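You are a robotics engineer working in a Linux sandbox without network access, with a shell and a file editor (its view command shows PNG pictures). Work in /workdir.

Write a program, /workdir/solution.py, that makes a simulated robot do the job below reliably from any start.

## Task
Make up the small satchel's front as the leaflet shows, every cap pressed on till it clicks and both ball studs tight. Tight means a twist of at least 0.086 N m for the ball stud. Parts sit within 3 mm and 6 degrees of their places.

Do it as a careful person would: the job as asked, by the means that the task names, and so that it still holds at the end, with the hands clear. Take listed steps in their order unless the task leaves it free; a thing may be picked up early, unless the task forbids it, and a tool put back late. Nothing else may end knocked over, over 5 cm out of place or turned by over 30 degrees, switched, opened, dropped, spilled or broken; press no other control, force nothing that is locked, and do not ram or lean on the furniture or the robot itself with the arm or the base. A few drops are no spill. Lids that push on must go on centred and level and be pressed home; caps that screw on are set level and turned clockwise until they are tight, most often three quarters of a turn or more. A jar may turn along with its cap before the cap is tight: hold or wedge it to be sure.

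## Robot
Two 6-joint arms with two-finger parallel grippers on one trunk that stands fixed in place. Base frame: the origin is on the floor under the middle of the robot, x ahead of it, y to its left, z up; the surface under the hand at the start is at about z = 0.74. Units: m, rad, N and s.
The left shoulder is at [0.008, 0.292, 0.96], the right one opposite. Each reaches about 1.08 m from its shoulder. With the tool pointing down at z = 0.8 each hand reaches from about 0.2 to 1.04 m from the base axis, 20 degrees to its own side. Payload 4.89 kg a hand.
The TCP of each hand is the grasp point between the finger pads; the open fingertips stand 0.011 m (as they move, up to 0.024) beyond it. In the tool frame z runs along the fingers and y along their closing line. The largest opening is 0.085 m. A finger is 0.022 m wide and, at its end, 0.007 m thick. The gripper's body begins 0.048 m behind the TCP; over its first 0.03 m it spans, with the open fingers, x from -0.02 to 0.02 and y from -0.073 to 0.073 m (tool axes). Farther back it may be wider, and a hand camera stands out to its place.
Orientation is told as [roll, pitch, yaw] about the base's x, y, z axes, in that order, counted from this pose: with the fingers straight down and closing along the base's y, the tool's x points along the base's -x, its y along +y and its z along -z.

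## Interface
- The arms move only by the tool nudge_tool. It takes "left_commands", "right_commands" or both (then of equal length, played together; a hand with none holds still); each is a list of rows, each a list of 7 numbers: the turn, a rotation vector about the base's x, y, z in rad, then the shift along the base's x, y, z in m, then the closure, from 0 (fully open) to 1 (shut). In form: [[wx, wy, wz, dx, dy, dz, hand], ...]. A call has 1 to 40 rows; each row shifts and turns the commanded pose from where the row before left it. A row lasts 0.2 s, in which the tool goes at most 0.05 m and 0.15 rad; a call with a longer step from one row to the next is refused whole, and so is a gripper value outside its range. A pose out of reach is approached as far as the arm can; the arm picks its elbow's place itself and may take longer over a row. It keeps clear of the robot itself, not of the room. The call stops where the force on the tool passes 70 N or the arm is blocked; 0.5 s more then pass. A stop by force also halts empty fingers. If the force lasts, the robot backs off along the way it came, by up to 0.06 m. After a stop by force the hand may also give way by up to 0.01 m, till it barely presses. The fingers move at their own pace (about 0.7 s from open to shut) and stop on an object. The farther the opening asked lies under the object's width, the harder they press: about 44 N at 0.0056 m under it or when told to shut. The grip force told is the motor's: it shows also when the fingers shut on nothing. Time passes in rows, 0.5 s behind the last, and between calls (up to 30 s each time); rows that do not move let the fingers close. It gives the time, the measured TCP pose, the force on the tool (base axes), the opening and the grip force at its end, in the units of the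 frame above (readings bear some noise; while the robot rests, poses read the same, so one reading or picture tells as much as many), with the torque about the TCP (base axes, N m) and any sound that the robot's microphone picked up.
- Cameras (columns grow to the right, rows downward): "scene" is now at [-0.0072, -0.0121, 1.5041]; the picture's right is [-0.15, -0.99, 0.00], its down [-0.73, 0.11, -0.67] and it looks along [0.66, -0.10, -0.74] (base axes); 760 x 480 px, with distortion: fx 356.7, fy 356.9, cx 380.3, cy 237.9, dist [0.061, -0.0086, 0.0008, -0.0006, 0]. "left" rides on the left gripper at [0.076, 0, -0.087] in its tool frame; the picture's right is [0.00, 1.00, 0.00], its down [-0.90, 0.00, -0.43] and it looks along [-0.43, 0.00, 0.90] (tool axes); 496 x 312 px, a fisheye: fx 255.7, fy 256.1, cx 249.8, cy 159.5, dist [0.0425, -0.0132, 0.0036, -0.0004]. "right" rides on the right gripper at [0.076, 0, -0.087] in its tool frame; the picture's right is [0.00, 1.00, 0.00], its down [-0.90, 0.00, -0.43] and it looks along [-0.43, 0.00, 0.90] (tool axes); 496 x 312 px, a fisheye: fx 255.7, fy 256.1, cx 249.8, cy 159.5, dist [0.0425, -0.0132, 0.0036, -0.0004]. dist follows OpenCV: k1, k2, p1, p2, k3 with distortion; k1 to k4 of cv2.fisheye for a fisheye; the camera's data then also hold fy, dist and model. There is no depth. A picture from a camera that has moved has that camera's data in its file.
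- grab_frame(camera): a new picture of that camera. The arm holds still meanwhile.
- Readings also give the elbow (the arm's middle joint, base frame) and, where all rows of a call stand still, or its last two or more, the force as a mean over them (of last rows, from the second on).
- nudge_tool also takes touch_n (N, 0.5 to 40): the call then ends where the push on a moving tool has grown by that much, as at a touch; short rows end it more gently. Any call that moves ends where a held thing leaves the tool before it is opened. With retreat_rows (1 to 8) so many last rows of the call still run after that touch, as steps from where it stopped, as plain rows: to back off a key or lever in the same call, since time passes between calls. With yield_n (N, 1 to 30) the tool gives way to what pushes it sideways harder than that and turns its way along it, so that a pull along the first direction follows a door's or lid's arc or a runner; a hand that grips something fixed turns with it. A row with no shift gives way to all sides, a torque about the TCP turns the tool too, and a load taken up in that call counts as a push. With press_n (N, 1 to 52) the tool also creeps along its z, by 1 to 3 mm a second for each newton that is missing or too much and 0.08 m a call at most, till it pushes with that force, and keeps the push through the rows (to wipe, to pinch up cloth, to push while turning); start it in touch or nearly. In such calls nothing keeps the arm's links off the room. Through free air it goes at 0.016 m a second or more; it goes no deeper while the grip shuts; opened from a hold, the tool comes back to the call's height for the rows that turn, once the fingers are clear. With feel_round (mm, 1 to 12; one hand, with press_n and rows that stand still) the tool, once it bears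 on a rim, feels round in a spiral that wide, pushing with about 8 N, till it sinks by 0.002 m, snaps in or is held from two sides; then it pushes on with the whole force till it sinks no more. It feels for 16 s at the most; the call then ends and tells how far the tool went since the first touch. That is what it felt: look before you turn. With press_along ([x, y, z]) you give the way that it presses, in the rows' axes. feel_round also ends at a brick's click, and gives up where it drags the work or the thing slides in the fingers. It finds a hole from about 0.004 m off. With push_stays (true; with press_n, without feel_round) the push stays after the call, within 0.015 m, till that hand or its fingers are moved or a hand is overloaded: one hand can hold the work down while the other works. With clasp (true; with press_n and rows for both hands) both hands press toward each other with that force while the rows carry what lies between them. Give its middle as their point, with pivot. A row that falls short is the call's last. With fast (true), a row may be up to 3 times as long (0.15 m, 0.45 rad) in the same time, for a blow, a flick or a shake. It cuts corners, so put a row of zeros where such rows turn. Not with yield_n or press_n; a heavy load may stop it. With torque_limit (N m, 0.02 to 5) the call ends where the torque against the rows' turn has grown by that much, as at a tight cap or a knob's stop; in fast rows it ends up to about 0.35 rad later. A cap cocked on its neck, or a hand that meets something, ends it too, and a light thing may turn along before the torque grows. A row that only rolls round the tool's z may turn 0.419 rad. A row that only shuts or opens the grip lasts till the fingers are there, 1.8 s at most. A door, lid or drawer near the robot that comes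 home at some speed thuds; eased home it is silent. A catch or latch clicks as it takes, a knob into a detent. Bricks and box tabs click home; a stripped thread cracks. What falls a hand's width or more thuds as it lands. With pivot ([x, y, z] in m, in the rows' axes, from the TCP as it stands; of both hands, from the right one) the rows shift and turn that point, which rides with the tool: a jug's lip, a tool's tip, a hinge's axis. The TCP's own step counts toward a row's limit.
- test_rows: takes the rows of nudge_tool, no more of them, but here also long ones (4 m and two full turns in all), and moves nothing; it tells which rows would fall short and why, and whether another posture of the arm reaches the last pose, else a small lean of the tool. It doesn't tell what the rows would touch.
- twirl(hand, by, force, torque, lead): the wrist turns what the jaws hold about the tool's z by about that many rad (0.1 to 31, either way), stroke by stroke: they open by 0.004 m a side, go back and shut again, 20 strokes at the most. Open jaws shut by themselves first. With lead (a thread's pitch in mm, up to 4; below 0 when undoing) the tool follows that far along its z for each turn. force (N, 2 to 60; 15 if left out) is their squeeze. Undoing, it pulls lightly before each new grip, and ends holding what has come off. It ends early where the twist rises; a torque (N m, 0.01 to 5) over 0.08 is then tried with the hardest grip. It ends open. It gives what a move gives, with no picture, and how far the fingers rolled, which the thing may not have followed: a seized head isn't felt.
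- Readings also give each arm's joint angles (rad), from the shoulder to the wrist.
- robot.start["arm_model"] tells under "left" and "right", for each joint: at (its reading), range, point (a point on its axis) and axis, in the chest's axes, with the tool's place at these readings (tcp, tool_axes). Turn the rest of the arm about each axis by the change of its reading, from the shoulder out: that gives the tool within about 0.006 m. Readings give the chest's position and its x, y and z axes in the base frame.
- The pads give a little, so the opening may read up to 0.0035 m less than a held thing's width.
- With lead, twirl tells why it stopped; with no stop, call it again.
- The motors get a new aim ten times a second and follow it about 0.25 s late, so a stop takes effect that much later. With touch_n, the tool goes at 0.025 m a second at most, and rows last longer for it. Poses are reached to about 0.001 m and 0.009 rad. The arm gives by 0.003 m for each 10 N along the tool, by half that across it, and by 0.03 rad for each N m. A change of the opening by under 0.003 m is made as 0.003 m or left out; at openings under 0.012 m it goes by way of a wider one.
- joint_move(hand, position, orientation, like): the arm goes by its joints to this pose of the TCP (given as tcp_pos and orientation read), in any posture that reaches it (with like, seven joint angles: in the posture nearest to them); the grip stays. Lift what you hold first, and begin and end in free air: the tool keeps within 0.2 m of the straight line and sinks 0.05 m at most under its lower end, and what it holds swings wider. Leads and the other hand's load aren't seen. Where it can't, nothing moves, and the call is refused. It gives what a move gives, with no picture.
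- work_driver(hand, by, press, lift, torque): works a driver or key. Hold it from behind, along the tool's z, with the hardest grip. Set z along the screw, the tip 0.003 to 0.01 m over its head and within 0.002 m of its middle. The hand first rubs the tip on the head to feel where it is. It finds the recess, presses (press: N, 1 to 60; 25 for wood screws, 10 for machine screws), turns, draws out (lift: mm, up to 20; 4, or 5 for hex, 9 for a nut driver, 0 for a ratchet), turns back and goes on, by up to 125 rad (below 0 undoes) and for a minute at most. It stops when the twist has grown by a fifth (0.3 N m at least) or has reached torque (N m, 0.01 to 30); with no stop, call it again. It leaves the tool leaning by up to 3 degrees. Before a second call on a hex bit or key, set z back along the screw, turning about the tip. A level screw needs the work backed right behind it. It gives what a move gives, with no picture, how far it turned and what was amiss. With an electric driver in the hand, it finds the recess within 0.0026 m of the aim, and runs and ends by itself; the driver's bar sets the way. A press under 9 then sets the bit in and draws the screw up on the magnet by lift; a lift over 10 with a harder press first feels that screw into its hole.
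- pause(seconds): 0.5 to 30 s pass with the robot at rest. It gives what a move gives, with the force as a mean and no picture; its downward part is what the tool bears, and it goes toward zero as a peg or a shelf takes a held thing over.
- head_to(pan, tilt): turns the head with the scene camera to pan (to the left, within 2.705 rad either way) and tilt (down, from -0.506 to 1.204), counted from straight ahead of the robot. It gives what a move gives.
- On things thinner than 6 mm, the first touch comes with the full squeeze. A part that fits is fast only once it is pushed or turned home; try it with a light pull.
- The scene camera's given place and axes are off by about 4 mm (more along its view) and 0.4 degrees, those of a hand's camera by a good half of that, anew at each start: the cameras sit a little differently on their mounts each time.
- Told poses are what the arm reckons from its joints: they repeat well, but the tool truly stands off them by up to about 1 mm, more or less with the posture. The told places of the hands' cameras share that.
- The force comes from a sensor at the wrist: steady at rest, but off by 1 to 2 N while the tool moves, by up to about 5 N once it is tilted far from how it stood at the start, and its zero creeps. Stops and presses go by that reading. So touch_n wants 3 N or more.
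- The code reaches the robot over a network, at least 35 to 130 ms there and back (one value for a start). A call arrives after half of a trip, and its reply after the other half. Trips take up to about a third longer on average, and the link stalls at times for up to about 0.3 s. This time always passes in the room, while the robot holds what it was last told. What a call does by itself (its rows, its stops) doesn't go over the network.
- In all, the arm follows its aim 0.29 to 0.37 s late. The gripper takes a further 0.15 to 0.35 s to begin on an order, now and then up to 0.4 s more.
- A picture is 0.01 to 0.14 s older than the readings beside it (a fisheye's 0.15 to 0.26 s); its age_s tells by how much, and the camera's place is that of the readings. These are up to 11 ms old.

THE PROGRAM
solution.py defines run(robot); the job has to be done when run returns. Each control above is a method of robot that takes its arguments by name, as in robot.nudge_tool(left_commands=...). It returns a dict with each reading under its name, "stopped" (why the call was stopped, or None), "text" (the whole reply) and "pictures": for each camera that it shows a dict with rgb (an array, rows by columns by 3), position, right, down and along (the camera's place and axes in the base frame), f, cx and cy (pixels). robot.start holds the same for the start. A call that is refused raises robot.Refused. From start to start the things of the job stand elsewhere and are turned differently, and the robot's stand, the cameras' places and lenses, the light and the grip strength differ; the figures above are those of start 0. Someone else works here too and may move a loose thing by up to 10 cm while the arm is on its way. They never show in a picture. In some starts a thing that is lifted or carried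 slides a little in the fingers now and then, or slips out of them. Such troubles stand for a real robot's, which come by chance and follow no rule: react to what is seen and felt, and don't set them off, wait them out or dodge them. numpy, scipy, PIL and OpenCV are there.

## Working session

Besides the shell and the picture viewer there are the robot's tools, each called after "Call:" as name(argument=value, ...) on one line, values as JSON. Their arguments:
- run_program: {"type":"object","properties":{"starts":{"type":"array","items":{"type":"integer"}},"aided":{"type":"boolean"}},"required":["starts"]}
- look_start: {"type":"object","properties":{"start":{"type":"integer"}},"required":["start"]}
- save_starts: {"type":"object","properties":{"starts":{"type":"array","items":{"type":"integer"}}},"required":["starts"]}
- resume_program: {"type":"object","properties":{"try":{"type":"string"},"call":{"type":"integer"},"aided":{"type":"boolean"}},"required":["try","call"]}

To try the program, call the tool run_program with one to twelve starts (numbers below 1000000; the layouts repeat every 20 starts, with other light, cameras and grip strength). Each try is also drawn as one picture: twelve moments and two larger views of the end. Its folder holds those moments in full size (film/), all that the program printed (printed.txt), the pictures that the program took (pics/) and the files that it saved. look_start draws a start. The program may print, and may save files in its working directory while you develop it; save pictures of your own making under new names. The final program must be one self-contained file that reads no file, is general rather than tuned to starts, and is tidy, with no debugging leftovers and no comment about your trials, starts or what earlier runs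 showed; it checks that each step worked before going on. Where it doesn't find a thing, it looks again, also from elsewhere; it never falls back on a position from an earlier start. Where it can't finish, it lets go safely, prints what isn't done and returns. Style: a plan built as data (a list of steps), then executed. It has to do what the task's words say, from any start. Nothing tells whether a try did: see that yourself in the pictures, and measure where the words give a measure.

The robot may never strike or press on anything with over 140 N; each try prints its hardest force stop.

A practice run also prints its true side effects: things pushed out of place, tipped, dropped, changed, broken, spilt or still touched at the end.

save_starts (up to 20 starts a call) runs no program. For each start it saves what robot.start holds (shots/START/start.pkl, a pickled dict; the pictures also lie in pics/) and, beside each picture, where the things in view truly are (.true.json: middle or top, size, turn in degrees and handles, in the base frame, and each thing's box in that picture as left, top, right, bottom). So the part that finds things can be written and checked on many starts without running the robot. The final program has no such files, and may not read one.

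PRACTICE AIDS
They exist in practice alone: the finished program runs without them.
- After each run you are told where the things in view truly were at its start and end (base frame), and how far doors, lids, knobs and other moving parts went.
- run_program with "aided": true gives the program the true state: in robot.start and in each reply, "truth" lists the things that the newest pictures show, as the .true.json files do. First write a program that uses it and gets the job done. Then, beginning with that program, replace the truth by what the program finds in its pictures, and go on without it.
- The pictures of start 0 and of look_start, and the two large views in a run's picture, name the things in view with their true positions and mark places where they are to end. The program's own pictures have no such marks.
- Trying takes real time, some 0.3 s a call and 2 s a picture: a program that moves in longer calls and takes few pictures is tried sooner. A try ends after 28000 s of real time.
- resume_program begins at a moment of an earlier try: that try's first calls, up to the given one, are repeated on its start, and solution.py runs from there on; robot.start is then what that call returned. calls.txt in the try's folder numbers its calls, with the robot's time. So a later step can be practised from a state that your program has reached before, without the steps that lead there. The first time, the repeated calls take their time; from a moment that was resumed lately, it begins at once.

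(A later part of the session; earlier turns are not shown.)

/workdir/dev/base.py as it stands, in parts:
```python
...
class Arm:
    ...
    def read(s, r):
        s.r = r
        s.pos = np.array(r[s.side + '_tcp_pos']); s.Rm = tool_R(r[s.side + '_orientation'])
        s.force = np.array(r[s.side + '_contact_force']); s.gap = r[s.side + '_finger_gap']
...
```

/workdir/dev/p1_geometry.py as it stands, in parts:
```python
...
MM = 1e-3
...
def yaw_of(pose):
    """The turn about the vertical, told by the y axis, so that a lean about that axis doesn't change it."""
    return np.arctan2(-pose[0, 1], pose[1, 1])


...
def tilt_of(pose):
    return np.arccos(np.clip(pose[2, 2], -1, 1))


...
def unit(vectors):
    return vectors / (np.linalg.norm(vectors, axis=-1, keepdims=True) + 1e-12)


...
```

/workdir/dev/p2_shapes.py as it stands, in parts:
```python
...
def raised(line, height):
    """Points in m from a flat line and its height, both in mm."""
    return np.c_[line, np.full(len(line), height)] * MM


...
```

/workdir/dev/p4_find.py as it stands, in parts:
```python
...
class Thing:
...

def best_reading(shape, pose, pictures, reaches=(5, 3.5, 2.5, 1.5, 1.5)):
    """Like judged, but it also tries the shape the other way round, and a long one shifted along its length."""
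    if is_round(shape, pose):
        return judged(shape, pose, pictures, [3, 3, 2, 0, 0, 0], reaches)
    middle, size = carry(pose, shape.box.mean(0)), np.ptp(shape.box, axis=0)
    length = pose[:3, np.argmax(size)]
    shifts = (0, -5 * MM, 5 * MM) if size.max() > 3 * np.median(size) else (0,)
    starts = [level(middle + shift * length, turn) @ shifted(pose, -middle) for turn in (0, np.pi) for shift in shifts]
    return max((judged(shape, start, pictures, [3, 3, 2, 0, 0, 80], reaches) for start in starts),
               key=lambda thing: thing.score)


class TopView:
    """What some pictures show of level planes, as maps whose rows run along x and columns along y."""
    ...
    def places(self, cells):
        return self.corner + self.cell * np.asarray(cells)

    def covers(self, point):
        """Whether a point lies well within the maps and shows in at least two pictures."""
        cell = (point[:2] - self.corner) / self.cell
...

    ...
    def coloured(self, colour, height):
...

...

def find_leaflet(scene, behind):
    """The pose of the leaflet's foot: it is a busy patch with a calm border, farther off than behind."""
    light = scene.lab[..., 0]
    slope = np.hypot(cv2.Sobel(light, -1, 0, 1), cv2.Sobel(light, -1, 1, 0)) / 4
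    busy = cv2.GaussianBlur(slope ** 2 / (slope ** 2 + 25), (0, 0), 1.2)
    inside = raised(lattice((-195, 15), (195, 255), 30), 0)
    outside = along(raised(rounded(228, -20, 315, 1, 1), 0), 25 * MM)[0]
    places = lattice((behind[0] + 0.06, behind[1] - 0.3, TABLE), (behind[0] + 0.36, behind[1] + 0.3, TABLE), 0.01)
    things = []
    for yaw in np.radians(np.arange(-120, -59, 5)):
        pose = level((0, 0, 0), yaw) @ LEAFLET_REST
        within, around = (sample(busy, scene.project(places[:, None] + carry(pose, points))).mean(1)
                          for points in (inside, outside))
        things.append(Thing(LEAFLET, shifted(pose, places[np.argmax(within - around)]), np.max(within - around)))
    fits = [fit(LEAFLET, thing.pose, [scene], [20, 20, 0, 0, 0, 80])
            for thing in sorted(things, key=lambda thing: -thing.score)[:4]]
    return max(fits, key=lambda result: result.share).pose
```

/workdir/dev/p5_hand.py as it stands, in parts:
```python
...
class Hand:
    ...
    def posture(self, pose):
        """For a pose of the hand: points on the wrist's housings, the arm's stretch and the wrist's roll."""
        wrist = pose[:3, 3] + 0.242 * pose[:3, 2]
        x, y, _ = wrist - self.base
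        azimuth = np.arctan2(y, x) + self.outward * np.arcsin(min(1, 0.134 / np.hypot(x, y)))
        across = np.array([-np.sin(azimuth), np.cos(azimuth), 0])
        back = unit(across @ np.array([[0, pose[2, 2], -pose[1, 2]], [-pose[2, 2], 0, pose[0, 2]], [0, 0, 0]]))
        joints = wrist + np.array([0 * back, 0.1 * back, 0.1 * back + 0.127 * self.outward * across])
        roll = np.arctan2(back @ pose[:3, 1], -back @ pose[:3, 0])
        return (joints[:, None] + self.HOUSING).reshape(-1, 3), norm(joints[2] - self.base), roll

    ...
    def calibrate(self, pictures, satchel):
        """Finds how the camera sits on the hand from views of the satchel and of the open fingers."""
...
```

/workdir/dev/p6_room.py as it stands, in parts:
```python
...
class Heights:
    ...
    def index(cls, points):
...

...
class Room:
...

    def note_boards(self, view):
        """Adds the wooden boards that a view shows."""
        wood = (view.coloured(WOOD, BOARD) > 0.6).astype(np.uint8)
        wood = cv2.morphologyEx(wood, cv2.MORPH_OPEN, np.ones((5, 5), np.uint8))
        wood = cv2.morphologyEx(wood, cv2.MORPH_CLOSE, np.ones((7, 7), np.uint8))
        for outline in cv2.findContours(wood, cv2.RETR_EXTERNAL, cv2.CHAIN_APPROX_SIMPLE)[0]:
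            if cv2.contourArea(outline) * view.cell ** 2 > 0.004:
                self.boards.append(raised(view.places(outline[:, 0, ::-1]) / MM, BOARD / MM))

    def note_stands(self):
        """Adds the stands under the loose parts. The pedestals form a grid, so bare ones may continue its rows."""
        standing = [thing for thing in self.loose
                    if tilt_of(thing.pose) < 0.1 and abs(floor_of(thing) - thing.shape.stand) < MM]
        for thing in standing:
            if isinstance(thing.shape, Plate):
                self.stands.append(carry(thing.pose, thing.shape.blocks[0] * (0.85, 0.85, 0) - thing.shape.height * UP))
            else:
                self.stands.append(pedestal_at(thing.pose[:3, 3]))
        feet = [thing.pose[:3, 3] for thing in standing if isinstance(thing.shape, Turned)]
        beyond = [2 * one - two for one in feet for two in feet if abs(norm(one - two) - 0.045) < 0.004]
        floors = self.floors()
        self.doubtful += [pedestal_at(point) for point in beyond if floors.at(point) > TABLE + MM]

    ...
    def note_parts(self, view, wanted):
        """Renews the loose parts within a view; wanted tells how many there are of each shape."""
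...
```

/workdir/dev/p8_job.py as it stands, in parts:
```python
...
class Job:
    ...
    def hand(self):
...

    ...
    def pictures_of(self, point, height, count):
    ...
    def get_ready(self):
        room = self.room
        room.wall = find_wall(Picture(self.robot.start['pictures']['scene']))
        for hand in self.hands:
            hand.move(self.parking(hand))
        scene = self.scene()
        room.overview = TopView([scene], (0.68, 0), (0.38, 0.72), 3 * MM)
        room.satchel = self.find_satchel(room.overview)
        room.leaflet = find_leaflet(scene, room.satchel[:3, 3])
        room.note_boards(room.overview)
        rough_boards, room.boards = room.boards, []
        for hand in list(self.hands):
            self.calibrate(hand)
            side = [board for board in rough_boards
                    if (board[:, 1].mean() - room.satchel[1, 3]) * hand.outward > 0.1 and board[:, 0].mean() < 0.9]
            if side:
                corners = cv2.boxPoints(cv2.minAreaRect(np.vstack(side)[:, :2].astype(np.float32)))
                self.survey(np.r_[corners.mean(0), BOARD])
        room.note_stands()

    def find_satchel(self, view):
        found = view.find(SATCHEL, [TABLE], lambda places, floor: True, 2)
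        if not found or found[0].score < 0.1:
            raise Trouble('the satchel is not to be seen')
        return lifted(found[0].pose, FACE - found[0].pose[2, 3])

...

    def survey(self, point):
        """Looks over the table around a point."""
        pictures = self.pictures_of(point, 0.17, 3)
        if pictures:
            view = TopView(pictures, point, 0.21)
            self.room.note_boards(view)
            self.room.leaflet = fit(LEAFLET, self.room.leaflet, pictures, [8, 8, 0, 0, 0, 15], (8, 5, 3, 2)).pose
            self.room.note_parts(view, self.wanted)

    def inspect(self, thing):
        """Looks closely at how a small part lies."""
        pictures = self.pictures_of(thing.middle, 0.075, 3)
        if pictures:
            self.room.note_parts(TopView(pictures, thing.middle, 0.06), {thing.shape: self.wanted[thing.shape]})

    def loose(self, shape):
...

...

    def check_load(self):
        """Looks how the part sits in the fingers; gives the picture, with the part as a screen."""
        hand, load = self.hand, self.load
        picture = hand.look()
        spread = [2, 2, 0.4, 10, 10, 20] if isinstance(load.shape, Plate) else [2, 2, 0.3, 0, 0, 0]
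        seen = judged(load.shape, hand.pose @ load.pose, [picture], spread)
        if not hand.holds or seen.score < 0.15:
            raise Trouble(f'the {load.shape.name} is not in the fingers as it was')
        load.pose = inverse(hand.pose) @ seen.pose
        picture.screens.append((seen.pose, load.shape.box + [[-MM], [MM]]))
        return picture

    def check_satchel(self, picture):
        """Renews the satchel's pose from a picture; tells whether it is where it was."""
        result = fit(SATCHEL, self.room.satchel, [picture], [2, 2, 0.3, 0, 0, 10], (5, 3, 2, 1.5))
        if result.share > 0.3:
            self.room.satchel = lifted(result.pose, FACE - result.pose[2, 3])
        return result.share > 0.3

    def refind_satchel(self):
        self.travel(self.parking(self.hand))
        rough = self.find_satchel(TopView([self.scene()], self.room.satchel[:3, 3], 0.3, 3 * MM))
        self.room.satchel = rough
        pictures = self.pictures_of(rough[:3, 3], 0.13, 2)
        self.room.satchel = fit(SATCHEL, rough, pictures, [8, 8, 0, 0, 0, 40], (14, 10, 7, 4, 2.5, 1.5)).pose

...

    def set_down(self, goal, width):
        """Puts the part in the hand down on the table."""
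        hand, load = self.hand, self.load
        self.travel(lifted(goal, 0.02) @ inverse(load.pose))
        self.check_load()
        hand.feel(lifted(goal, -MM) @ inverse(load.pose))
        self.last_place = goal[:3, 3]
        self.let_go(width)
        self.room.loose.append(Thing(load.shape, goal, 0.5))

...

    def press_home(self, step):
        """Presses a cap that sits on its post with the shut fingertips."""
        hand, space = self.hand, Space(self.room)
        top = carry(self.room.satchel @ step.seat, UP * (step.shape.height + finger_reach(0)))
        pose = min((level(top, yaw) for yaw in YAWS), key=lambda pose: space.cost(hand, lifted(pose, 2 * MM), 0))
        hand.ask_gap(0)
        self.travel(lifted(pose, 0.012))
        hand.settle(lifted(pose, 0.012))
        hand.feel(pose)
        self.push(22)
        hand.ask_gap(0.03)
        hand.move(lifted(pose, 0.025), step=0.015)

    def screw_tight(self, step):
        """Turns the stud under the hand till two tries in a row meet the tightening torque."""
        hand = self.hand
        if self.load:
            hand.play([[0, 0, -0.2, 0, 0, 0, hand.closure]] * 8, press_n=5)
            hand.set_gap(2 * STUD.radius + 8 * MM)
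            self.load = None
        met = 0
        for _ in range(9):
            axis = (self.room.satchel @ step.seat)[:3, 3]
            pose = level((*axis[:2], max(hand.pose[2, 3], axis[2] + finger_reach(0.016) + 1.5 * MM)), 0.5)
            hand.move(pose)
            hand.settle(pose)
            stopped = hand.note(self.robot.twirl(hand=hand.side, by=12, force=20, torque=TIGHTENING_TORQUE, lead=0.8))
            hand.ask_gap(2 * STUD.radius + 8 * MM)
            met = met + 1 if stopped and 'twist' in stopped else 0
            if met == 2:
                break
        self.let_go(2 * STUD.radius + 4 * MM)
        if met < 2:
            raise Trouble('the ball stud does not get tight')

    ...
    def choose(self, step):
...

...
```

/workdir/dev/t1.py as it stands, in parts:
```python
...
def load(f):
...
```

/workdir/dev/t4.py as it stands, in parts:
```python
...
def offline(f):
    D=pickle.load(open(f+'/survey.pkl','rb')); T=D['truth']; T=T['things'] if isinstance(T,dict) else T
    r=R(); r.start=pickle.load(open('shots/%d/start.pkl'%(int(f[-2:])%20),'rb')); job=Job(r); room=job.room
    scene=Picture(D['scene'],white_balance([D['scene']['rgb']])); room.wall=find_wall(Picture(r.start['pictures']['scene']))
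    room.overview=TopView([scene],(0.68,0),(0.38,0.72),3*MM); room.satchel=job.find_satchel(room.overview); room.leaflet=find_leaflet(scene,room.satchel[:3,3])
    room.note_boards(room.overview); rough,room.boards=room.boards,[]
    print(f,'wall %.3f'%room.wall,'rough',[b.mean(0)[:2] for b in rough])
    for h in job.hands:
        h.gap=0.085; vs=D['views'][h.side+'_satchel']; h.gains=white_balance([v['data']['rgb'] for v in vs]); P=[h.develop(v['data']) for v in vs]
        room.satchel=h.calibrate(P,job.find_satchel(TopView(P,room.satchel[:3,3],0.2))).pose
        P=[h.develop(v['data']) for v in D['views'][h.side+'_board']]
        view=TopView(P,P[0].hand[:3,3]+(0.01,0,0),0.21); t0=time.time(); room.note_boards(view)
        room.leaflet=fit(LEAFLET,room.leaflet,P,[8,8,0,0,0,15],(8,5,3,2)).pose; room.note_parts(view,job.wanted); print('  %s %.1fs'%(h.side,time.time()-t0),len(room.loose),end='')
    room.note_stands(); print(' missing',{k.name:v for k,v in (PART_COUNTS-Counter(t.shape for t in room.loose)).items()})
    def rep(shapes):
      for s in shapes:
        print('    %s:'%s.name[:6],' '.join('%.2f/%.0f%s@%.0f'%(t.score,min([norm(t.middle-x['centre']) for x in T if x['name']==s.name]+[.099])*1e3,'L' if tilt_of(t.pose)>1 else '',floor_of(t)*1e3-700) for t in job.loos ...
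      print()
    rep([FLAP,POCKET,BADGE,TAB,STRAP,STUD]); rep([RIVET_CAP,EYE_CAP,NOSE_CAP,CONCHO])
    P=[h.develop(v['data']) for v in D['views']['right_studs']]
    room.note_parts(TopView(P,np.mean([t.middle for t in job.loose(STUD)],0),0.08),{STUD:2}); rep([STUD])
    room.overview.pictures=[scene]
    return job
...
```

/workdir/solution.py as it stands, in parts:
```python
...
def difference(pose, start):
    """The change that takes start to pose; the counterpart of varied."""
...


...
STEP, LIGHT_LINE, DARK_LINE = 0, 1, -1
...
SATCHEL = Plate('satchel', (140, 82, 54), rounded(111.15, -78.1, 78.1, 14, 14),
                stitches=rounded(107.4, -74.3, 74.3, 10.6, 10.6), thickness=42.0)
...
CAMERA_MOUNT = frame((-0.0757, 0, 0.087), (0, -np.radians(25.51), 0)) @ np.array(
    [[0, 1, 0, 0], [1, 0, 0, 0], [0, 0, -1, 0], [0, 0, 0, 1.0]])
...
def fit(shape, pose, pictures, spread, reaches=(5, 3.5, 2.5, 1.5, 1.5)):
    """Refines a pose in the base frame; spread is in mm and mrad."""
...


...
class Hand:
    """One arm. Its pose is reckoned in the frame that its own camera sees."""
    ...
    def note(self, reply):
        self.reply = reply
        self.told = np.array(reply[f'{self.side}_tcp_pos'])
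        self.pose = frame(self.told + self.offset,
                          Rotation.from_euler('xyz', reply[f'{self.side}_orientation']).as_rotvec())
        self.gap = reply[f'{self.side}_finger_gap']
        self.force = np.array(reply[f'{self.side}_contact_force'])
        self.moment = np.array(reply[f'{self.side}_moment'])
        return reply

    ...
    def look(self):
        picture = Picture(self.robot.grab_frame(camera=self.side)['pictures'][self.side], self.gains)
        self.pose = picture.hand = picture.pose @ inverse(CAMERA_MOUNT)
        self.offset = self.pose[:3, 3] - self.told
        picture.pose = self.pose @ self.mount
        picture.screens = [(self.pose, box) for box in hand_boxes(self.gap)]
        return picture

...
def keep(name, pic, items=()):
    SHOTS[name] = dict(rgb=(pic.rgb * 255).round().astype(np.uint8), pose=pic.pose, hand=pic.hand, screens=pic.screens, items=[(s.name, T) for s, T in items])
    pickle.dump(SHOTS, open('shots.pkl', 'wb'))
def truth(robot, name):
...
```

```bash
cd /workdir; export OMP_NUM_THREADS=1 OPENBLAS_NUM_THREADS=1; cat > dev/t6.py <<'EOF'
exec(open('/workdir/dev/lib.py').read())
for f in sorted(glob.glob('dev/room*.pkl')):
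    D=pickle.load(open(f,'rb')); out=f[-6:-4]+' sat %s wall %.2f'%(D['satchel'][:2,3],D['wall'])
    for s in (1,-1):
        b=[x for x in D['boards'] if (x[:,1].mean()-D['satchel'][1,3])*s>0]
        (cx,cy),(w,h),a=cv2.minAreaRect((np.vstack(b)[:,:2]*1e3).astype(np.float32))
        out+=' | n%d c(%.0f %.0f) %.0fx%.0f a%.0f'%(len(b),cx,cy,w,h,a)
    print(out)
EOF
python3 dev/t6.py
```

```text
20 sat [ 0.7  -0.14] wall -0.66 | n2 c(671 157) 220x280 a76 | n1 c(664 -450) 241x230 a18
21 sat [ 0.66 -0.03] wall -0.56 | n2 c(679 216) 280x221 a9 | n1 c(718 -348) 240x231 a20
22 sat [ 0.67 -0.09] wall -0.63 | n2 c(681 200) 280x220 a12 | n1 c(634 -335) 241x230 a1
23 sat [ 0.66 -0.04] wall -0.57 | n2 c(631 239) 220x280 a78 | n1 c(585 -337) 231x240 a65
24 sat [ 0.62 -0.14] wall -0.67 | n2 c(722 124) 220x280 a85 | n1 c(653 -426) 231x240 a76
25 sat [ 0.62 -0.03] wall -0.58 | n2 c(697 248) 280x220 a6 | n1 c(713 -350) 241x230 a11
26 sat [ 0.62 -0.14] wall -0.68 | n2 c(663 146) 220x280 a74 | n1 c(584 -447) 241x231 a24
27 sat [ 0.7  -0.04] wall -0.57 | n2 c(654 229) 220x280 a81 | n1 c(716 -353) 231x240 a88
28 sat [ 0.58 -0.06] wall -0.57 | n2 c(576 231) 279x220 a16 | n1 c(638 -335) 231x241 a84
29 sat [ 0.66 -0.04] wall -0.56 | n2 c(659 246) 218x278 a83 | n1 c(748 -346) 230x240 a90
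31 sat [ 0.73 -0.05] wall -0.57 | n2 c(757 225) 280x220 a3 | n1 c(728 -355) 240x231 a20
33 sat [ 0.76 -0.05] wall -0.58 | n2 c(820 221) 281x220 a5 | n1 c(784 -322) 241x231 a31
36 sat [ 0.72 -0.15] wall -0.67 | n2 c(747 126) 279x221 a11 | n1 c(730 -457) 241x231 a8
37 sat [ 0.79 -0.05] wall -0.57 | n2 c(791 231) 219x279 a87 | n1 c(692 -344) 231x241 a85
39 sat [ 0.74 -0.05] wall -0.56 | n2 c(737 245) 280x220 a8 | n1 c(795 -317) 240x231 a4
```

```bash
cd /workdir; export OMP_NUM_THREADS=1 OPENBLAS_NUM_THREADS=1; cp dev/p*.py old/; python3 - <<'EOF'
import re
def sub(f,a,b):
    s=open(f).read(); assert s.count(a)==1,(f,a,s.count(a)); open(f,'w').write(s.replace(a,b))
s=open('dev/p6_room.py').read()
i=s.index('    def note_boards'); j=s.index('    def note_stands')
open('dev/p6_room.py','w').write(s[:i]+s[j:])
sub('dev/p4_find.py','def find_leaflet(','''def find_board(view, satchel, outward):
    """The corners of the wooden board on one side of the satchel, or None."""
    wood = (view.coloured(WOOD, BOARD) > 0.6).astype(np.uint8)
    wood = cv2.morphologyEx(wood, cv2.MORPH_OPEN, np.ones((5, 5), np.uint8))
    wood = cv2.morphologyEx(wood, cv2.MORPH_CLOSE, np.ones((7, 7), np.uint8))
    patches = [view.places(outline[:, 0, ::-1]).astype(np.float32)
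               for outline in cv2.findContours(wood, cv2.RETR_EXTERNAL, cv2.CHAIN_APPROX_SIMPLE)[0]]
    patches = [patch for patch in patches if cv2.contourArea(patch) > 0.004 and 0.42 < patch[:, 0].mean() < 0.95
               and (patch[:, 1].mean() - satchel[1, 3]) * outward > 0.1]
    return raised(cv2.boxPoints(cv2.minAreaRect(np.vstack(patches))) / MM, BOARD / MM) if patches else None


def find_leaflet(''')
sub('dev/p5_hand.py',"back = unit(across @ np.array([[0, pose[2, 2], -pose[1, 2]], [-pose[2, 2], 0, pose[0, 2]], [0, 0, 0]]))","back = unit(np.cross(pose[:3, 2], across))")
s=open('dev/p8_job.py').read()
i=s.index('        room.note_boards(room.overview)'); j=s.index('    def find_satchel')
s=s[:i]+'''        for hand in list(self.hands):
            self.calibrate(hand)
            board = find_board(room.overview, room.satchel, hand.outward)
            view = self.view_of(room.satchel[:3, 3] + (0, 0.29 * hand.outward, -0.034) if board is None else board.mean(0))
            room.boards += [board for board in [find_board(view, room.satchel, hand.outward)] if board is not None]
            room.leaflet = fit(LEAFLET, room.leaflet, view.pictures, [8, 8, 0, 0, 0, 15], (8, 5, 3, 2)).pose
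            room.note_parts(view, self.wanted)
        room.note_stands()

'''+s[j:]
i=s.index('    def survey'); j=s.index('    def inspect')
s=s[:i]+'''    def view_of(self, point):
        return TopView(self.pictures_of(point, 0.17, 3), point, 0.21)

    def survey(self, point):
        """Looks over the table around a point."""
        view = self.view_of(point)
        if view.pictures:
            self.room.note_parts(view, self.wanted)

'''+s[j:]
open('dev/p8_job.py','w').write(s)
sub('dev/t4.py',"""    room.note_boards(room.overview); rough,room.boards=room.boards,[]
    print(f,'wall %.3f'%room.wall,'rough',[b.mean(0)[:2] for b in rough])
""","""    print(f,'wall %.3f'%room.wall,'rough',[find_board(room.overview,room.satchel,s).mean(0)[:2]*1e3 for s in (1,-1)])
""")
sub('dev/t4.py',"room.note_boards(view)","room.boards.append(find_board(view,room.satchel,h.outward)); print(room.boards[-1].mean(0)[:2]*1e3,end='')")
EOF
(python3 dev/t4.py runs/015_start2[0-7] > /tmp/a.txt 2>&1 &) ; python3 dev/t4.py runs/015_start2[89] runs/016* > /tmp/b.txt 2>&1; sleep 30; grep -v '^    ' /tmp/a.txt /tmp/b.txt | cut -d: -f2-
```

```text
runs/015_start28 wall -0.566 rough [array([576.58, 229.22]), array([ 642.1, -334.1])]
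[575.95 231.48]  left 14.0s 5[ 638.29 -334.75]  right 13.3s 20 missing {}
runs/015_start29 wall -0.564 rough [array([671.25, 251.45]), array([ 755. , -346.5])]
[659.17 246.19]  left 11.6s 6[ 747.84 -346.31]  right 16.7s 20 missing {}
runs/016_start31 wall -0.572 rough [array([758.76, 227.78]), array([ 724.81, -353.45])]
[757.32 225.3 ]  left 16.8s 5[ 727.67 -354.55]  right 18.8s 20 missing {}
runs/016_start33 wall -0.576 rough [array([819.4 , 224.74]), array([ 782.94, -316.01])]
[819.8  220.82]  left 14.5s 5[ 784.06 -322.25]  right 19.9s 20 missing {}
runs/016_start36 wall -0.672 rough [array([750.92, 121.53]), array([ 737.54, -458.28])]
[746.78 125.51]  left 16.7s 5[ 730.22 -456.7 ]  right 17.4s 20 missing {}
runs/016_start37 wall -0.570 rough [array([789.74, 232.94]), array([ 690.74, -338.46])]
[790.82 230.56]  left 14.3s 5[ 692.49 -343.86]  right 22.2s 20 missing {}
runs/016_start39 wall -0.564 rough [array([733.91, 243.61]), array([ 795.85, -312.22])]
[737.01 245.  ]  left 17.0s 5[ 795.08 -316.72]  right 19.1s 20 missing {}
```

```bash
cd /workdir; export OMP_NUM_THREADS=1 OPENBLAS_NUM_THREADS=1; cat > dev/t7.py <<'EOF'
# offline planner test
exec(open('/workdir/dev/lib.py').read())
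SH={s.name:s for s in PART_COUNTS}
class R: pass
class View:
    counts=np.array([252,480]); cell=3*MM; corner=np.array([0.68,0])-cell*(counts-1)/2
    def places(self,c): return self.corner+self.cell*np.asarray(c)
    def coloured(self,c,h): return (self.places(np.moveaxis(np.indices(self.counts),0,-1))[...,0]>0.38).astype(float)
def make(n):
    D=pickle.load(open('dev/room%d.pkl'%n,'rb'))
    r=R(); r.start=pickle.load(open('shots/%d/start.pkl'%(n%20),'rb')); job=Job(r); room=job.room
    for k in ('wall','leaflet','satchel','boards','stands','doubtful'): setattr(room,k,D[k])
    room.loose=[Thing(SH[a],b,c) for a,b,c in D['loose']]; room.overview=View()
    return job
if __name__=='__main__':
  for n in map(int,sys.argv[1:]):
    job=make(n); room=job.room; out=[]; t00=time.time()
    for step in PLAN:
        for k in range(4):
            t0=time.time()
            try: m=job.choose(step)
            except GiveUp as e: out.append('FAIL %s'%step.shape.name); break
            room.loose.remove(m.thing); P=m.thing.pose@m.grasp.pose; G=m.goal@m.grasp.pose
            out.append('%s%s %s c%.1f t%.0f y%.0f>%.0f%s'%(step.shape.name.split()[0][:4],'L' if tilt_of(m.thing.pose)>1 else '',m.hand.side[0],m.cost,np.degrees(tilt_of(P)),np.degrees(yaw_of(P)),np.degrees(yaw_of(G)),'' if m.final else ' STAGE(t%.0f)'%np.degrees(tilt_of(G))))
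            if m.hand is not job.hand: job.hands.reverse()
            if m.final: break
            room.loose.append(Thing(step.shape,m.goal,0.5))
        room.fitted.append((step.shape,step.seat))
    print(n,'%.0fs'%(time.time()-t00),' | '.join(out),flush=True)
EOF
cat /tmp/a.txt | grep -c missing; (python3 dev/t7.py 20 21 22 23 24 25 26 27 > /tmp/a.txt 2>&1 &) ; timeout 500 python3 dev/t7.py 28 29 31 33 36 37 39 > /tmp/b.txt 2>&1; sleep 5; cat /tmp/a.txt /tmp/b.txt
```

```text
8
20 12s flap l c0.8 t0 y76>93 | pock l c0.6 t0 y76>93 | rive r c0.5 t0 y-0>3 | rive r c0.3 t0 y-90>3 | cat r c2.1 t0 y-14>3 | nose r c2.9 t12 y-45>3 | eye r c1.5 t0 y0>3 | eye r c3.1 t0 y0>-42 | clos r c1.1 t0 y18>3 | clos r c1.6 t0 y18>3 | ring r c2.7 t0 y-15>3 | ring l c14.4 t0 y-14>-0 STAGE(t0) | ring r c3.2 t0 y-0>3 | rive r c1.2 t12 y-0>3 | rive r c1.5 t0 y-0>3 | rive r c2.9 t12 y-45>3 | rive r c3.2 t12 y90>48 | silv r c0.3 t0 y-30>-57 | silv r c0.3 t0 y15>-57 | ball r c0.0 t0 y-0>3 | ballL r c16.8 t38 y-134>-0 STAGE(t52) | ball r c0.0 t0 y-0>3
21 16s flap l c0.4 t0 y99>-12 | pock l c0.4 t0 y99>-12 | rive r c0.5 t0 y-0>3 | rive r c1.5 t0 y0>3 | cat l c2.4 t0 y9>-102 | nose r c4.2 t20 y45>3 | eye r c1.8 t0 y0>-87 | eye r c2.8 t12 y30>3 | clos r c1.5 t0 y20>-102 | clos r c2.0 t0 y20>-102 | ring l c3.6 t0 y9>-102 | ring l c3.1 t0 y9>-102 | rive r c2.0 t12 y90>3 | rive r c2.3 t20 y90>3 | rive r c2.8 t12 y-30>3 | rive r c3.8 t20 y-75>3 | silv r c0.1 t0 y-30>3 | silv r c1.5 t0 y-0>3 | ballL r c11.4 t38 y-87>90 STAGE(t52) | ball r c0.0 t0 y-0>3 | ballL r c16.9 t38 y-87>90 STAGE(t52) | ball r c0.0 t0 y-0>3
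22 30s flap l c0.3 t0 y-79>-0 | pock l c0.3 t0 y-79>-0 | rive r c0.5 t0 y-0>-0 | rive r c0.3 t0 y90>-0 | cat l c0.9 t0 y12>90 | nose r c2.3 t0 y-0>90 | eye r c1.8 t0 y0>90 | eye r c3.1 t0 y0>15 | clos r c1.2 t0 y1>90 | clos r c1.2 t0 y1>90 | ring l c3.5 t0 y11>90 | ring l c3.0 t0 y12>90 | rive r c0.8 t0 y-90>-0 | rive r c0.3 t0 y90>-0 | rive r c1.5 t0 y0>-0 | rive r c1.5 t0 y0>-0 | silv r c0.2 t0 y45>-0 | silv r c0.0 t0 y-0>-0 | ball r c0.0 t0 y-0>-0 | ballL r c24.9 t0 y-10>90 STAGE(t0) | ballL r c11.1 t38 y-0>75 STAGE(t52) | ball r c0.0 t0 y0>-0
23 13s flap l c0.6 t0 y78>92 | pock l c0.6 t0 y78>92 | rive l c0.0 t0 y-0>2 | rive l c0.0 t0 y-0>2 | cat l c1.6 t0 y-12>2 | nose r c3.3 t12 y-15>2 | eye r c2.7 t12 y0>2 | eye r c3.1 t0 y-0>-43 | clos r c1.2 t0 y-25>2 | clos r c1.7 t0 y-25>2 | ring r c2.7 t0 y-12>2 | ring l c3.2 t0 y-12>2 | rive r c0.5 t0 y0>2 | rive r c0.3 t0 y90>2 | rive r c1.5 t0 y0>2 | rive r c1.5 t0 y0>2 | silv r c0.1 t0 y15>2 | silv r c1.5 t0 y0>2 | ball r c0.3 t0 y90>2 | ball r c11.5 t12 y75>-0 STAGE(t12) | ball r c0.0 t0 y-0>2
24 7s flap l c0.6 t0 y85>85 | pock l c0.6 t0 y85>85 | rive r c0.5 t0 y0>-5 | rive r c0.0 t0 y-0>-5 | cat l c2.1 t0 y-5>-5 | nose r c2.0 t0 y-0>-5 | eye r c1.5 t0 y-0>-5 | eye r c3.2 t0 y-0>-50 | clos r c1.1 t0 y-14>-5 | clos r c1.6 t0 y-14>-5 | ring r c2.7 t0 y-5>-5 | ring l c3.9 t0 y-5>-5 | rive r c0.5 t0 y-0>-5 | rive r c0.0 t0 y0>-5 | rive r c1.5 t0 y0>-5 | rive r c1.5 t0 y0>-5 | silv r c0.1 t0 y30>-5 | silv r c0.0 t0 y0>-5 | ball r c0.0 t0 y-0>-5 | ball r c0.0 t0 y-0>-5
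25 32s flap l c0.6 t0 y-84>-92 | pock l c0.6 t0 y-84>-92 | rive r c0.5 t0 y-0>-2 | rive r c0.0 t0 y0>-2 | cat l c2.1 t0 y6>-2 | nose r c3.4 t12 y-60>-2 | eye r c1.5 t0 y0>-2 | eye r c3.0 t12 y-0>-77 | clos r c1.1 t0 y11>-2 | clos r c1.6 t0 y11>-2 | ring l c3.2 t0 y6>-2 | ring l c2.7 t0 y6>-2 | rive r c2.0 t0 y0>-2 | rive r c1.7 t12 y90>-62 | rive r c2.8 t12 y-15>-2 | rive r c3.8 t20 y45>43 | silv r c0.1 t0 y-30>-2 | silv r c0.0 t0 y0>-2 | ball r c1.6 t0 y-30>-2 | ballL r c23.7 t0 y-64>90 STAGE(t0) | ballL r c11.1 t38 y-0>-90 STAGE(t52) | ball r c0.0 t0 y-0>-2
26 11s flap l c0.5 t0 y74>81 | pock l c0.5 t0 y74>81 | rive r c0.5 t0 y0>-9 | rive r c0.0 t0 y-0>6 | cat r c1.6 t0 y-16>-9 | nose r c1.8 t0 y-0>-84 | eye r c1.5 t0 y-0>6 | eye r c3.0 t12 y0>-84 | clos r c1.2 t0 y24>-9 | clos r c1.7 t0 y24>-9 | ring r c2.8 t0 y-16>-9 | ring l c3.8 t0 y-15>-9 | rive r c2.0 t0 y-0>6 | rive r c1.5 t0 y-0>6 | rive r c1.5 t12 y90>6 | rive r c3.0 t12 y-15>-69 | silv r c0.2 t0 y-15>51 | silv r c0.2 t0 y0>51 | ball r c0.0 t0 y0>6 | ballL r c13.1 t45 y24>0 STAGE(t45) | ball r c0.0 t0 y-0>6
27 25s flap l c0.6 t0 y81>90 | pock l c0.6 t0 y81>90 | rive r c0.5 t0 y0>-0 | rive r c0.3 t0 y90>-0 | cat l c2.1 t0 y-9>-0 | nose r c4.2 t20 y45>-0 | eye r c1.5 t0 y0>-0 | eye r c3.8 t20 y-15>-75 | clos r c1.1 t0 y-2>-0 | clos r c1.6 t0 y-2>-0 | ring r c2.7 t0 y-10>-0 | ring l c3.7 t0 y-9>-0 | rive r c2.8 t20 y-90>-0 | rive r c2.4 t20 y-90>30 | rive r c2.7 t12 y0>-0 | rive r c2.9 t12 y15>45 | silv r c0.2 t0 y45>-0 | silv r c2.8 t12 y30>-0 | ball r c12.8 t12 y30>-0 STAGE(t12) | ball r c0.0 t0 y-0>-0 | ballL r c23.9 t0 y77>-75 STAGE(t0) | ballL r c10.9 t38 y15>-0 STAGE(t52) | ball r c0.0 t0 y-0>-0
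28 13s flap l c0.6 t0 y-74>-90 | pock l c0.6 t0 y-74>-90 | rive r c0.5 t0 y0>0 | rive r c0.0 t0 y-0>0 | cat l c0.6 t0 y17>0 | nose r c3.4 t12 y-45>0 | eye r c2.7 t12 y-0>0 | eye r c3.2 t0 y-0>-45 | clos r c1.1 t0 y-6>0 | clos r c1.6 t0 y-6>0 | ring r c2.7 t0 y16>0 | ring l c3.2 t0 y17>0 | rive r c0.8 t0 y-90>0 | rive r c1.5 t0 y-0>0 | rive r c1.5 t12 y-90>0 | rive r c3.0 t12 y-30>-45 | silv r c0.2 t0 y45>0 | silv r c1.5 t0 y0>0 | ball r c0.0 t0 y0>0 | ball r c11.5 t12 y75>-0 STAGE(t12) | ball r c0.0 t0 y-0>0
29 26s flap l c0.6 t0 y83>87 | pock l c0.6 t0 y83>87 | rive r c2.0 t0 y-0>-3 | rive r c1.5 t0 y-0>-3 | cat l c2.1 t0 y-7>-3 | nose r c4.2 t20 y-45>-3 | eye r c1.5 t0 y-0>-3 | eye r c4.3 t12 y-15>12 | clos r c0.1 t0 y-0>-3 | clos r c1.6 t0 y-0>-3 | ring r c3.1 t0 y-8>-3 | ring l c3.2 t0 y-7>-3 | rive r c2.0 t12 y90>-3 | rive r c2.6 t20 y90>72 | rive r c2.3 t20 y90>-3 | rive r c2.9 t12 y-15>-48 | silv r c0.2 t0 y45>-3 | silv r c2.8 t12 y-30>-3 | ball r c11.5 t12 y-75>-0 STAGE(t12) | ball r c0.0 t0 y-0>-3 | ballL r c29.3 t15 y27>-90 STAGE(t15) | ballL r c10.9 t38 y-0>-30 STAGE(t52) | ball r c0.0 t0 y0>-3
31 36s flap l c0.6 t0 y92>84 | pock l c0.6 t0 y93>84 | rive r c0.5 t0 y0>-6 | rive r c0.0 t0 y0>-6 | cat l c2.1 t0 y2>-6 | nose r c3.5 t12 y-90>9 | eye r c1.5 t0 y-0>-6 | eye r c3.0 t12 y-15>-81 | clos r c1.2 t0 y20>-6 | clos r c1.7 t0 y20>-6 | ring l c3.2 t0 y2>-6 | ring l c14.4 t0 y3>-0 STAGE(t0) | ring r c3.2 t0 y-0>-6 | rive r c2.8 t12 y-30>-6 | rive r c3.1 t12 y-45>-66 | FAIL rivet cap | FAIL rivet cap | silv r c0.1 t0 y-30>-6 | silv r c0.2 t0 y-0>-51 | ballL r c26.6 t0 y92>-0 STAGE(t0) | ballL r c10.8 t38 y-0>-0 STAGE(t52) | ball r c0.0 t0 y-0>-6 | ballL r c16.4 t38 y-19>0 STAGE(t52) | ball r c0.0 t0 y-0>-6
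33 24s flap l c0.3 t0 y-85>2 | pock l c0.3 t0 y-85>2 | rive r c0.5 t0 y0>2 | rive r c0.0 t0 y-0>2 | cat l c2.4 t0 y5>92 | nose r c3.6 t12 y15>-88 | eye r c1.8 t0 y-0>-88 | eye r c3.1 t0 y0>17 | clos r c1.5 t0 y30>92 | clos r c2.0 t0 y30>92 | ring l c3.5 t0 y4>92 | ring l c4.2 t0 y4>92 | rive r c0.8 t0 y-90>2 | rive r c1.5 t12 y90>2 | rive r c2.9 t12 y-45>2 | rive r c3.7 t20 y-45>2 | silv r c1.7 t0 y60>2 | silv r c0.1 t0 y30>2 | ballL r c14.2 t52 y-145>-0 STAGE(t38) | ball r c0.0 t0 y-0>2 | ballL r c23.3 t0 y34>-90 STAGE(t0) | ballL r c10.9 t38 y-0>-15 STAGE(t52) | ball r c0.0 t0 y-0>2
36 14s flap r c1.1 t0 y-79>-94 | pock r c0.6 t0 y-78>-94 | rive r c0.0 t0 y0>-4 | rive r c0.0 t0 y-0>-4 | cat l c12.1 t0 y12>-0 STAGE(t0) | cat r c2.0 t0 y-0>-4 | nose r c3.6 t20 y30>-4 | eye r c1.5 t0 y-0>-4 | eye r c3.0 t12 y-0>-79 | clos r c1.1 t0 y8>-4 | clos r c1.6 t0 y8>-4 | ring l c3.2 t0 y11>-4 | ring l c14.4 t0 y11>-0 STAGE(t0) | ring r c3.2 t0 y-0>-4 | rive r c0.3 t0 y90>-4 | rive r c0.3 t0 y90>-4 | rive r c1.5 t12 y90>-4 | rive r c3.1 t12 y-45>-64 | silv r c0.4 t0 y-45>56 | silv r c0.3 t0 y30>56 | ball r c0.0 t0 y-0>-4 | ballL r c27.8 t0 y55>-75 STAGE(t0) | ballL r c10.9 t38 y15>-0 STAGE(t52) | ball r c0.0 t0 y-0>-4
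37 14s flap l c1.6 t0 y87>92 | pock l c0.6 t0 y87>92 | rive r c0.5 t0 y0>2 | rive r c0.3 t0 y90>2 | cat l c10.6 t0 y-3>-0 STAGE(t0) | cat r c0.5 t0 y-0>2 | nose r c2.9 t12 y-60>2 | eye r c1.5 t0 y0>2 | eye r c3.2 t0 y0>-43 | clos r c1.1 t0 y-5>2 | clos r c1.6 t0 y-5>2 | ring l c3.2 t0 y-3>2 | ring l c14.4 t0 y-4>-0 STAGE(t0) | ring r c3.2 t0 y-0>2 | rive r c1.3 t0 y-90>2 | rive r c0.8 t0 y90>2 | rive r c1.5 t12 y-90>2 | rive r c1.7 t12 y-90>-43 | silv r c0.2 t0 y45>2 | silv r c2.8 t12 y15>2 | ballL r c11.0 t38 y-53>-0 STAGE(t52) | ball r c0.0 t0 y-0>2 | ballL r c16.7 t38 y-119>0 STAGE(t52) | ball r c0.0 t0 y-0>2
39 20s flap l c0.6 t0 y-82>-82 | pock l c0.6 t0 y-82>-82 | rive r c0.5 t0 y0>8 | rive r c0.0 t0 y-0>8 | cat l c2.1 t0 y8>8 | nose r c3.4 t12 y45>8 | eye r c2.7 t12 y-0>8 | eye r c3.1 t0 y-0>-37 | clos r c1.1 t0 y4>8 | clos r c1.6 t0 y4>8 | ring l c3.2 t0 y8>8 | ring l c14.4 t0 y9>-0 STAGE(t0) | ring r c3.2 t0 y-0>8 | rive r c1.5 t0 y0>-7 | rive r c1.5 t0 y0>8 | rive r c1.5 t12 y-90>-7 | rive r c1.7 t12 y90>-67 | silv r c0.2 t0 y-45>8 | silv r c0.2 t0 y0>-52 | ball r c0.3 t0 y-90>-7 | ballL r c23.4 t0 y-77>75 STAGE(t0) | ballL r c10.9 t38 y-15>-0 STAGE(t52) | ball r c0.0 t0 y-0>-7
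```

```bash
cd /workdir; cat > dev/debug.py <<'EOF'


# ================================================================ DEV ONLY
import pickle, time, traceback, io, os
np.set_printoptions(precision=2, suppress=True, linewidth=220)
RESUME = None
_log = open('log.txt', 'w'); _S = dict(calls=0, t=0.0, pics=0, depth=0, shots=[])
def LOG(*a):
    print('[%4d %6.1f p%d]' % (_S['calls'], _S['t'], _S['pics']), ' ' * _S['depth'], *a, file=_log, flush=True)
_SHAPES = {s.name: s for s in (*PART_COUNTS, SATCHEL, LEAFLET)}
class _Spy:
    def __init__(self, robot):
        self._r = robot; self.start = robot.start; self.Refused = robot.Refused
    def __getattr__(self, name):
        f = getattr(self._r, name)
        def call(**k):
            r = f(**k); _S['calls'] += 1; _S['t'] = r.get('time', _S['t'])
            if name == 'grab_frame':
                _S['pics'] += 1
            if 'truth' in r: _S['truth'] = r['truth']
            heard = [l for l in r.get('text', '').splitlines() if l.startswith('heard')]
            st = r.get('stopped')
            if heard or (st and 'as much as was asked' not in st) or name == 'twirl':
                LOG('   >', name, heard, (st or '')[:150], {q: r[q] for q in ('fingers rolled', 'strokes') if q in r})
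            _S['last'] = r if name != 'grab_frame' else _S.get('last')
            return r
        return call
class _P(pickle.Pickler):
    def persistent_id(self, o):
        if isinstance(o, Shape): return o.name
        if isinstance(o, _Spy): return 'robot'
def _dump(o, name):
    with open(name, 'wb') as f: _P(f).dump(o)
def _load(name, robot=None):
    class U(pickle.Unpickler):
        def persistent_load(self, k): return robot if k == 'robot' else _SHAPES[k]
        def find_class(self, m, n): return globals()[n] if n in globals() and isinstance(globals()[n], type) else super().find_class(m, n)
    return U(open(name, 'rb')).load()
def P6(T): return '(%.1f %.1f %.1f y%.1f t%.1f)' % (*(T[:3, 3] * 1e3), np.degrees(yaw_of(T)), np.degrees(tilt_of(T)))
def _show(x):
    if isinstance(x, np.ndarray): return P6(x) if x.shape == (4, 4) else str(x * 1e3) if x.size <= 6 else 'arr'
    if isinstance(x, Thing): return '%s%s s%.2f' % (x.shape.name, P6(x.pose), x.score)
    if isinstance(x, Move): return 'Move %s %s c%.1f hand%s -> %s %s' % (x.hand.side, _show(x.thing), x.cost, P6(x.thing.pose @ x.grasp.pose), P6(x.goal @ x.grasp.pose), 'final' if x.final else 'STAGE')
    if isinstance(x, Hand): return x.side
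    if isinstance(x, Fit): return 'Fit%s sh%.2f' % (P6(x.pose), x.share)
    if isinstance(x, Shape): return x.name
    if isinstance(x, (float, np.floating)): return '%.4g' % x
    if isinstance(x, (Step, str, bool, int, np.bool_)) or x is None: return str(x)
    return type(x).__name__
def _trace(cls, name, after=None, before=True):
    f = getattr(cls, name, None)
    if f is None: return
    def g(self, *a, **k):
        if before: LOG(name, *map(_show, a))
        _S['depth'] += 1
        try: r = f(self, *a, **k)
        except Exception as e:
            _S['depth'] -= 1; LOG('!!', name, type(e).__name__, e); raise
        _S['depth'] -= 1
        if after: LOG('=' + name, after(self, r, *a))
        return r
    setattr(cls, name, g)
def _force(h): return 'F%s' % np.array(_S['last'].get(h.side + '_contact_force'))
for _n in ('pick', 'put_on', 'set_down', 'press_home', 'screw_tight', 'confirm', 'recover', 'search', 'refind_satchel', 'fasten'): _trace(Job, _n)
_trace(Job, 'choose', lambda s, r, *a: _show(r), False)
_trace(Job, 'calibrate', lambda s, r, h: '%s mount %s rise %.1f sat %s' % (h.side, difference(h.mount, CAMERA_MOUNT) * 1e3, h.rise * 1e3, P6(s.room.satchel)), False)
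_trace(Job, 'check_load', lambda s, r: 'gap %.1f grip %.0f load %s' % (s.hand.gap * 1e3, s.hand.grip, P6(s.load.pose)), False)
_trace(Job, 'check_satchel', lambda s, r, *a: '%s %s' % (r, P6(s.room.satchel)), False)
_trace(Room, 'note_parts', lambda s, r, v, w, *a: '\n' + '\n'.join('          ' + _show(t) for t in s.loose if v.covers(t.middle)), False)
_trace(Hand, 'feel', lambda s, r, g, *a: '%.1f xy %s %s %s' % (r * 1e3, (s.pose[:2, 3] - g[:2, 3]) * 1e3, _force(s), a), False)
_trace(Hand, 'set_gap', lambda s, r, g: 'asked %.1f gap %.1f grip %.0f %s' % (g * 1e3, s.gap * 1e3, s.grip, _force(s)), False)
_judged = judged
def judged(shape, pose, pictures, *a, **k):
    import sys
    r = _judged(shape, pose, pictures, *a, **k)
    who = sys._getframe(1).f_code.co_name
    if who not in ('best_reading', '<genexpr>', '<listcomp>'):
        LOG('judged in', who, _show(r), 'd', difference(r.pose, pose) * 1e3)
    return r
_develop = Hand.develop
def _develop2(self, data):
    p = _develop(self, data)
    _S['shots'].append(dict(n=_S['pics'], call=_S['calls'], side=self.side, data=data, gains=self.gains, pose=p.pose, hand=p.hand, gap=self.gap, truth=_S.get('truth')))
    return p
Hand.develop = _develop2
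_do = Job.do
def _do2(self, step):
    k = PLAN.index(step); LOG('======', k, step, 'cpu %.0f' % time.process_time())
    ov = self.room.overview; ov.cache = {}
    self.room.overview = None; _dump(self, 'job%02d.pkl' % k); self.room.overview = ov
    if not os.path.exists('overview.pkl'): _dump(ov, 'overview.pkl')
    return _do(self, step)
Job.do = _do2
_run = run
def run(robot):
    spy = _Spy(robot); t0 = time.time()
    try:
        if RESUME:
            folder, k = RESUME
            def ready(self):
                self.__dict__.update(_load('%s/job%02d.pkl' % (folder, k), spy).__dict__); self.room.overview = _load(folder + '/overview.pkl')
            Job.get_ready = ready
            Job.do = lambda self, step: _do2(self, step) if PLAN.index(step) >= k else None
        _run(spy)
    except Exception:
        LOG(traceback.format_exc()); print(traceback.format_exc()[-600:])
    finally:
        LOG('END cpu %.0f real %.0f' % (time.process_time(), time.time() - t0))
        pickle.dump(_S['shots'], open('shots.pkl', 'wb'))
EOF
cat > dev/build.sh <<'EOF'
#!/bin/bash
# build.sh [clean | FOLDER STEP]
cd /workdir
if [ "$1" = clean ]; then cat dev/p[0-9]_*.py > solution.py; else cat dev/p[0-9]_*.py dev/debug.py > solution.py; fi
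if [ -n "$2" ]; then sed -i "s|^RESUME = None|RESUME = ('/workdir/runs/$1', $2)|" solution.py; fi
python3 -c "import ast;ast.parse(open('/workdir/solution.py').read())"
EOF
chmod +x dev/build.sh; dev/build.sh
```

```text
(no output)
```

Call:
run_program(starts=[44])

```text
start 44: the program ran to its end; ended at 64 s after 28 calls; force stops 0; side effects: none; picture: runs/017_start44/film.png
truly, at the start (base frame, m): small satchel middle [0.633, -0.148, 0.77], turned -95.0 degrees; pocket panel middle [0.618, 0.133, 0.759], turned -95.0 degrees; flap panel middle [0.708, 0.125, 0.759], turned -95.0 degrees; cat badge middle [0.81, 0.116, 0.759], turned -95.0 degrees; closing strap middle [0.672, -0.337, 0.759], turned -104.0 degrees; ring tab middle [0.819, 0.194, 0.759], turned -95.0 degrees; silver concho middle [0.69, -0.442, 0.757], turned -104.0 degrees; closing strap middle [0.66, -0.385, 0.759], turned -104.0 degrees; ring tab middle [0.805, 0.038, 0.759], turned -95.0 degrees; silver concho middle [0.68, -0.486, 0.757], turned -104.0 degrees; ball stud middle [0.734, -0.453, 0.768], turned -104.0 degrees; ball stud middle [0.723, -0.496, 0.768], turned -104.0 degrees; rivet cap middle [0.559, -0.409, 0.758], turned -104.0 degrees; rivet cap middle [0.549, -0.453, 0.758], turned -104.0 degrees; rivet cap middle [0.538, -0.497, 0.758], turned -104.0 degrees; rivet cap middle [0.603, -0.42, 0.758], turned -104.0 degrees
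truly, at the end (base frame, m): small satchel middle [0.633, -0.148, 0.77], turned -95.0 degrees; pocket panel middle [0.618, 0.133, 0.759], turned -95.0 degrees; flap panel middle [0.708, 0.125, 0.759], turned -95.0 degrees; cat badge middle [0.81, 0.116, 0.759], turned -95.0 degrees; closing strap middle [0.672, -0.337, 0.759], turned -104.0 degrees; ring tab middle [0.819, 0.194, 0.759], turned -95.0 degrees; silver concho middle [0.69, -0.442, 0.757], turned -104.0 degrees; closing strap middle [0.66, -0.385, 0.759], turned -104.0 degrees; ring tab middle [0.805, 0.038, 0.759], turned -95.0 degrees; silver concho middle [0.68, -0.486, 0.757], turned -104.0 degrees; ball stud middle [0.734, -0.453, 0.768], turned -104.0 degrees; ball stud middle [0.723, -0.496, 0.768], turned -104.0 degrees; rivet cap middle [0.559, -0.409, 0.758], turned -104.0 degrees; rivet cap middle [0.549, -0.453, 0.758], turned -104.0 degrees; rivet cap middle [0.538, -0.497, 0.758], turned -104.0 degrees; rivet cap middle [0.603, -0.42, 0.758], turned -104.0 degrees
k (most recent call last):
  File "solution.py", line 1560, in run
    _run(spy)
    ~~~~^^^^^
  File "solution.py", line 1452, in run
    job.do(steps[0])
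    ~~~~~~^^^^^^^^^^
  File "solution.py", line 1546, in _do2
    self.room.overview = None; _dump(self, 'job%02d.pkl' % k); self.room.overview = ov
                               ~~~~~^^^^^^^^^^^^^^^^^^^^^^^^^
  File "solution.py", line 1489, in _dump
    with open(name, 'wb') as f: _P(f).dump(o)
                                ~~~~~~~~~~^^^
_pickle.PicklingError: Can't pickle <class '<run_path>.Job'>: import of module '<run_path>' failed
```

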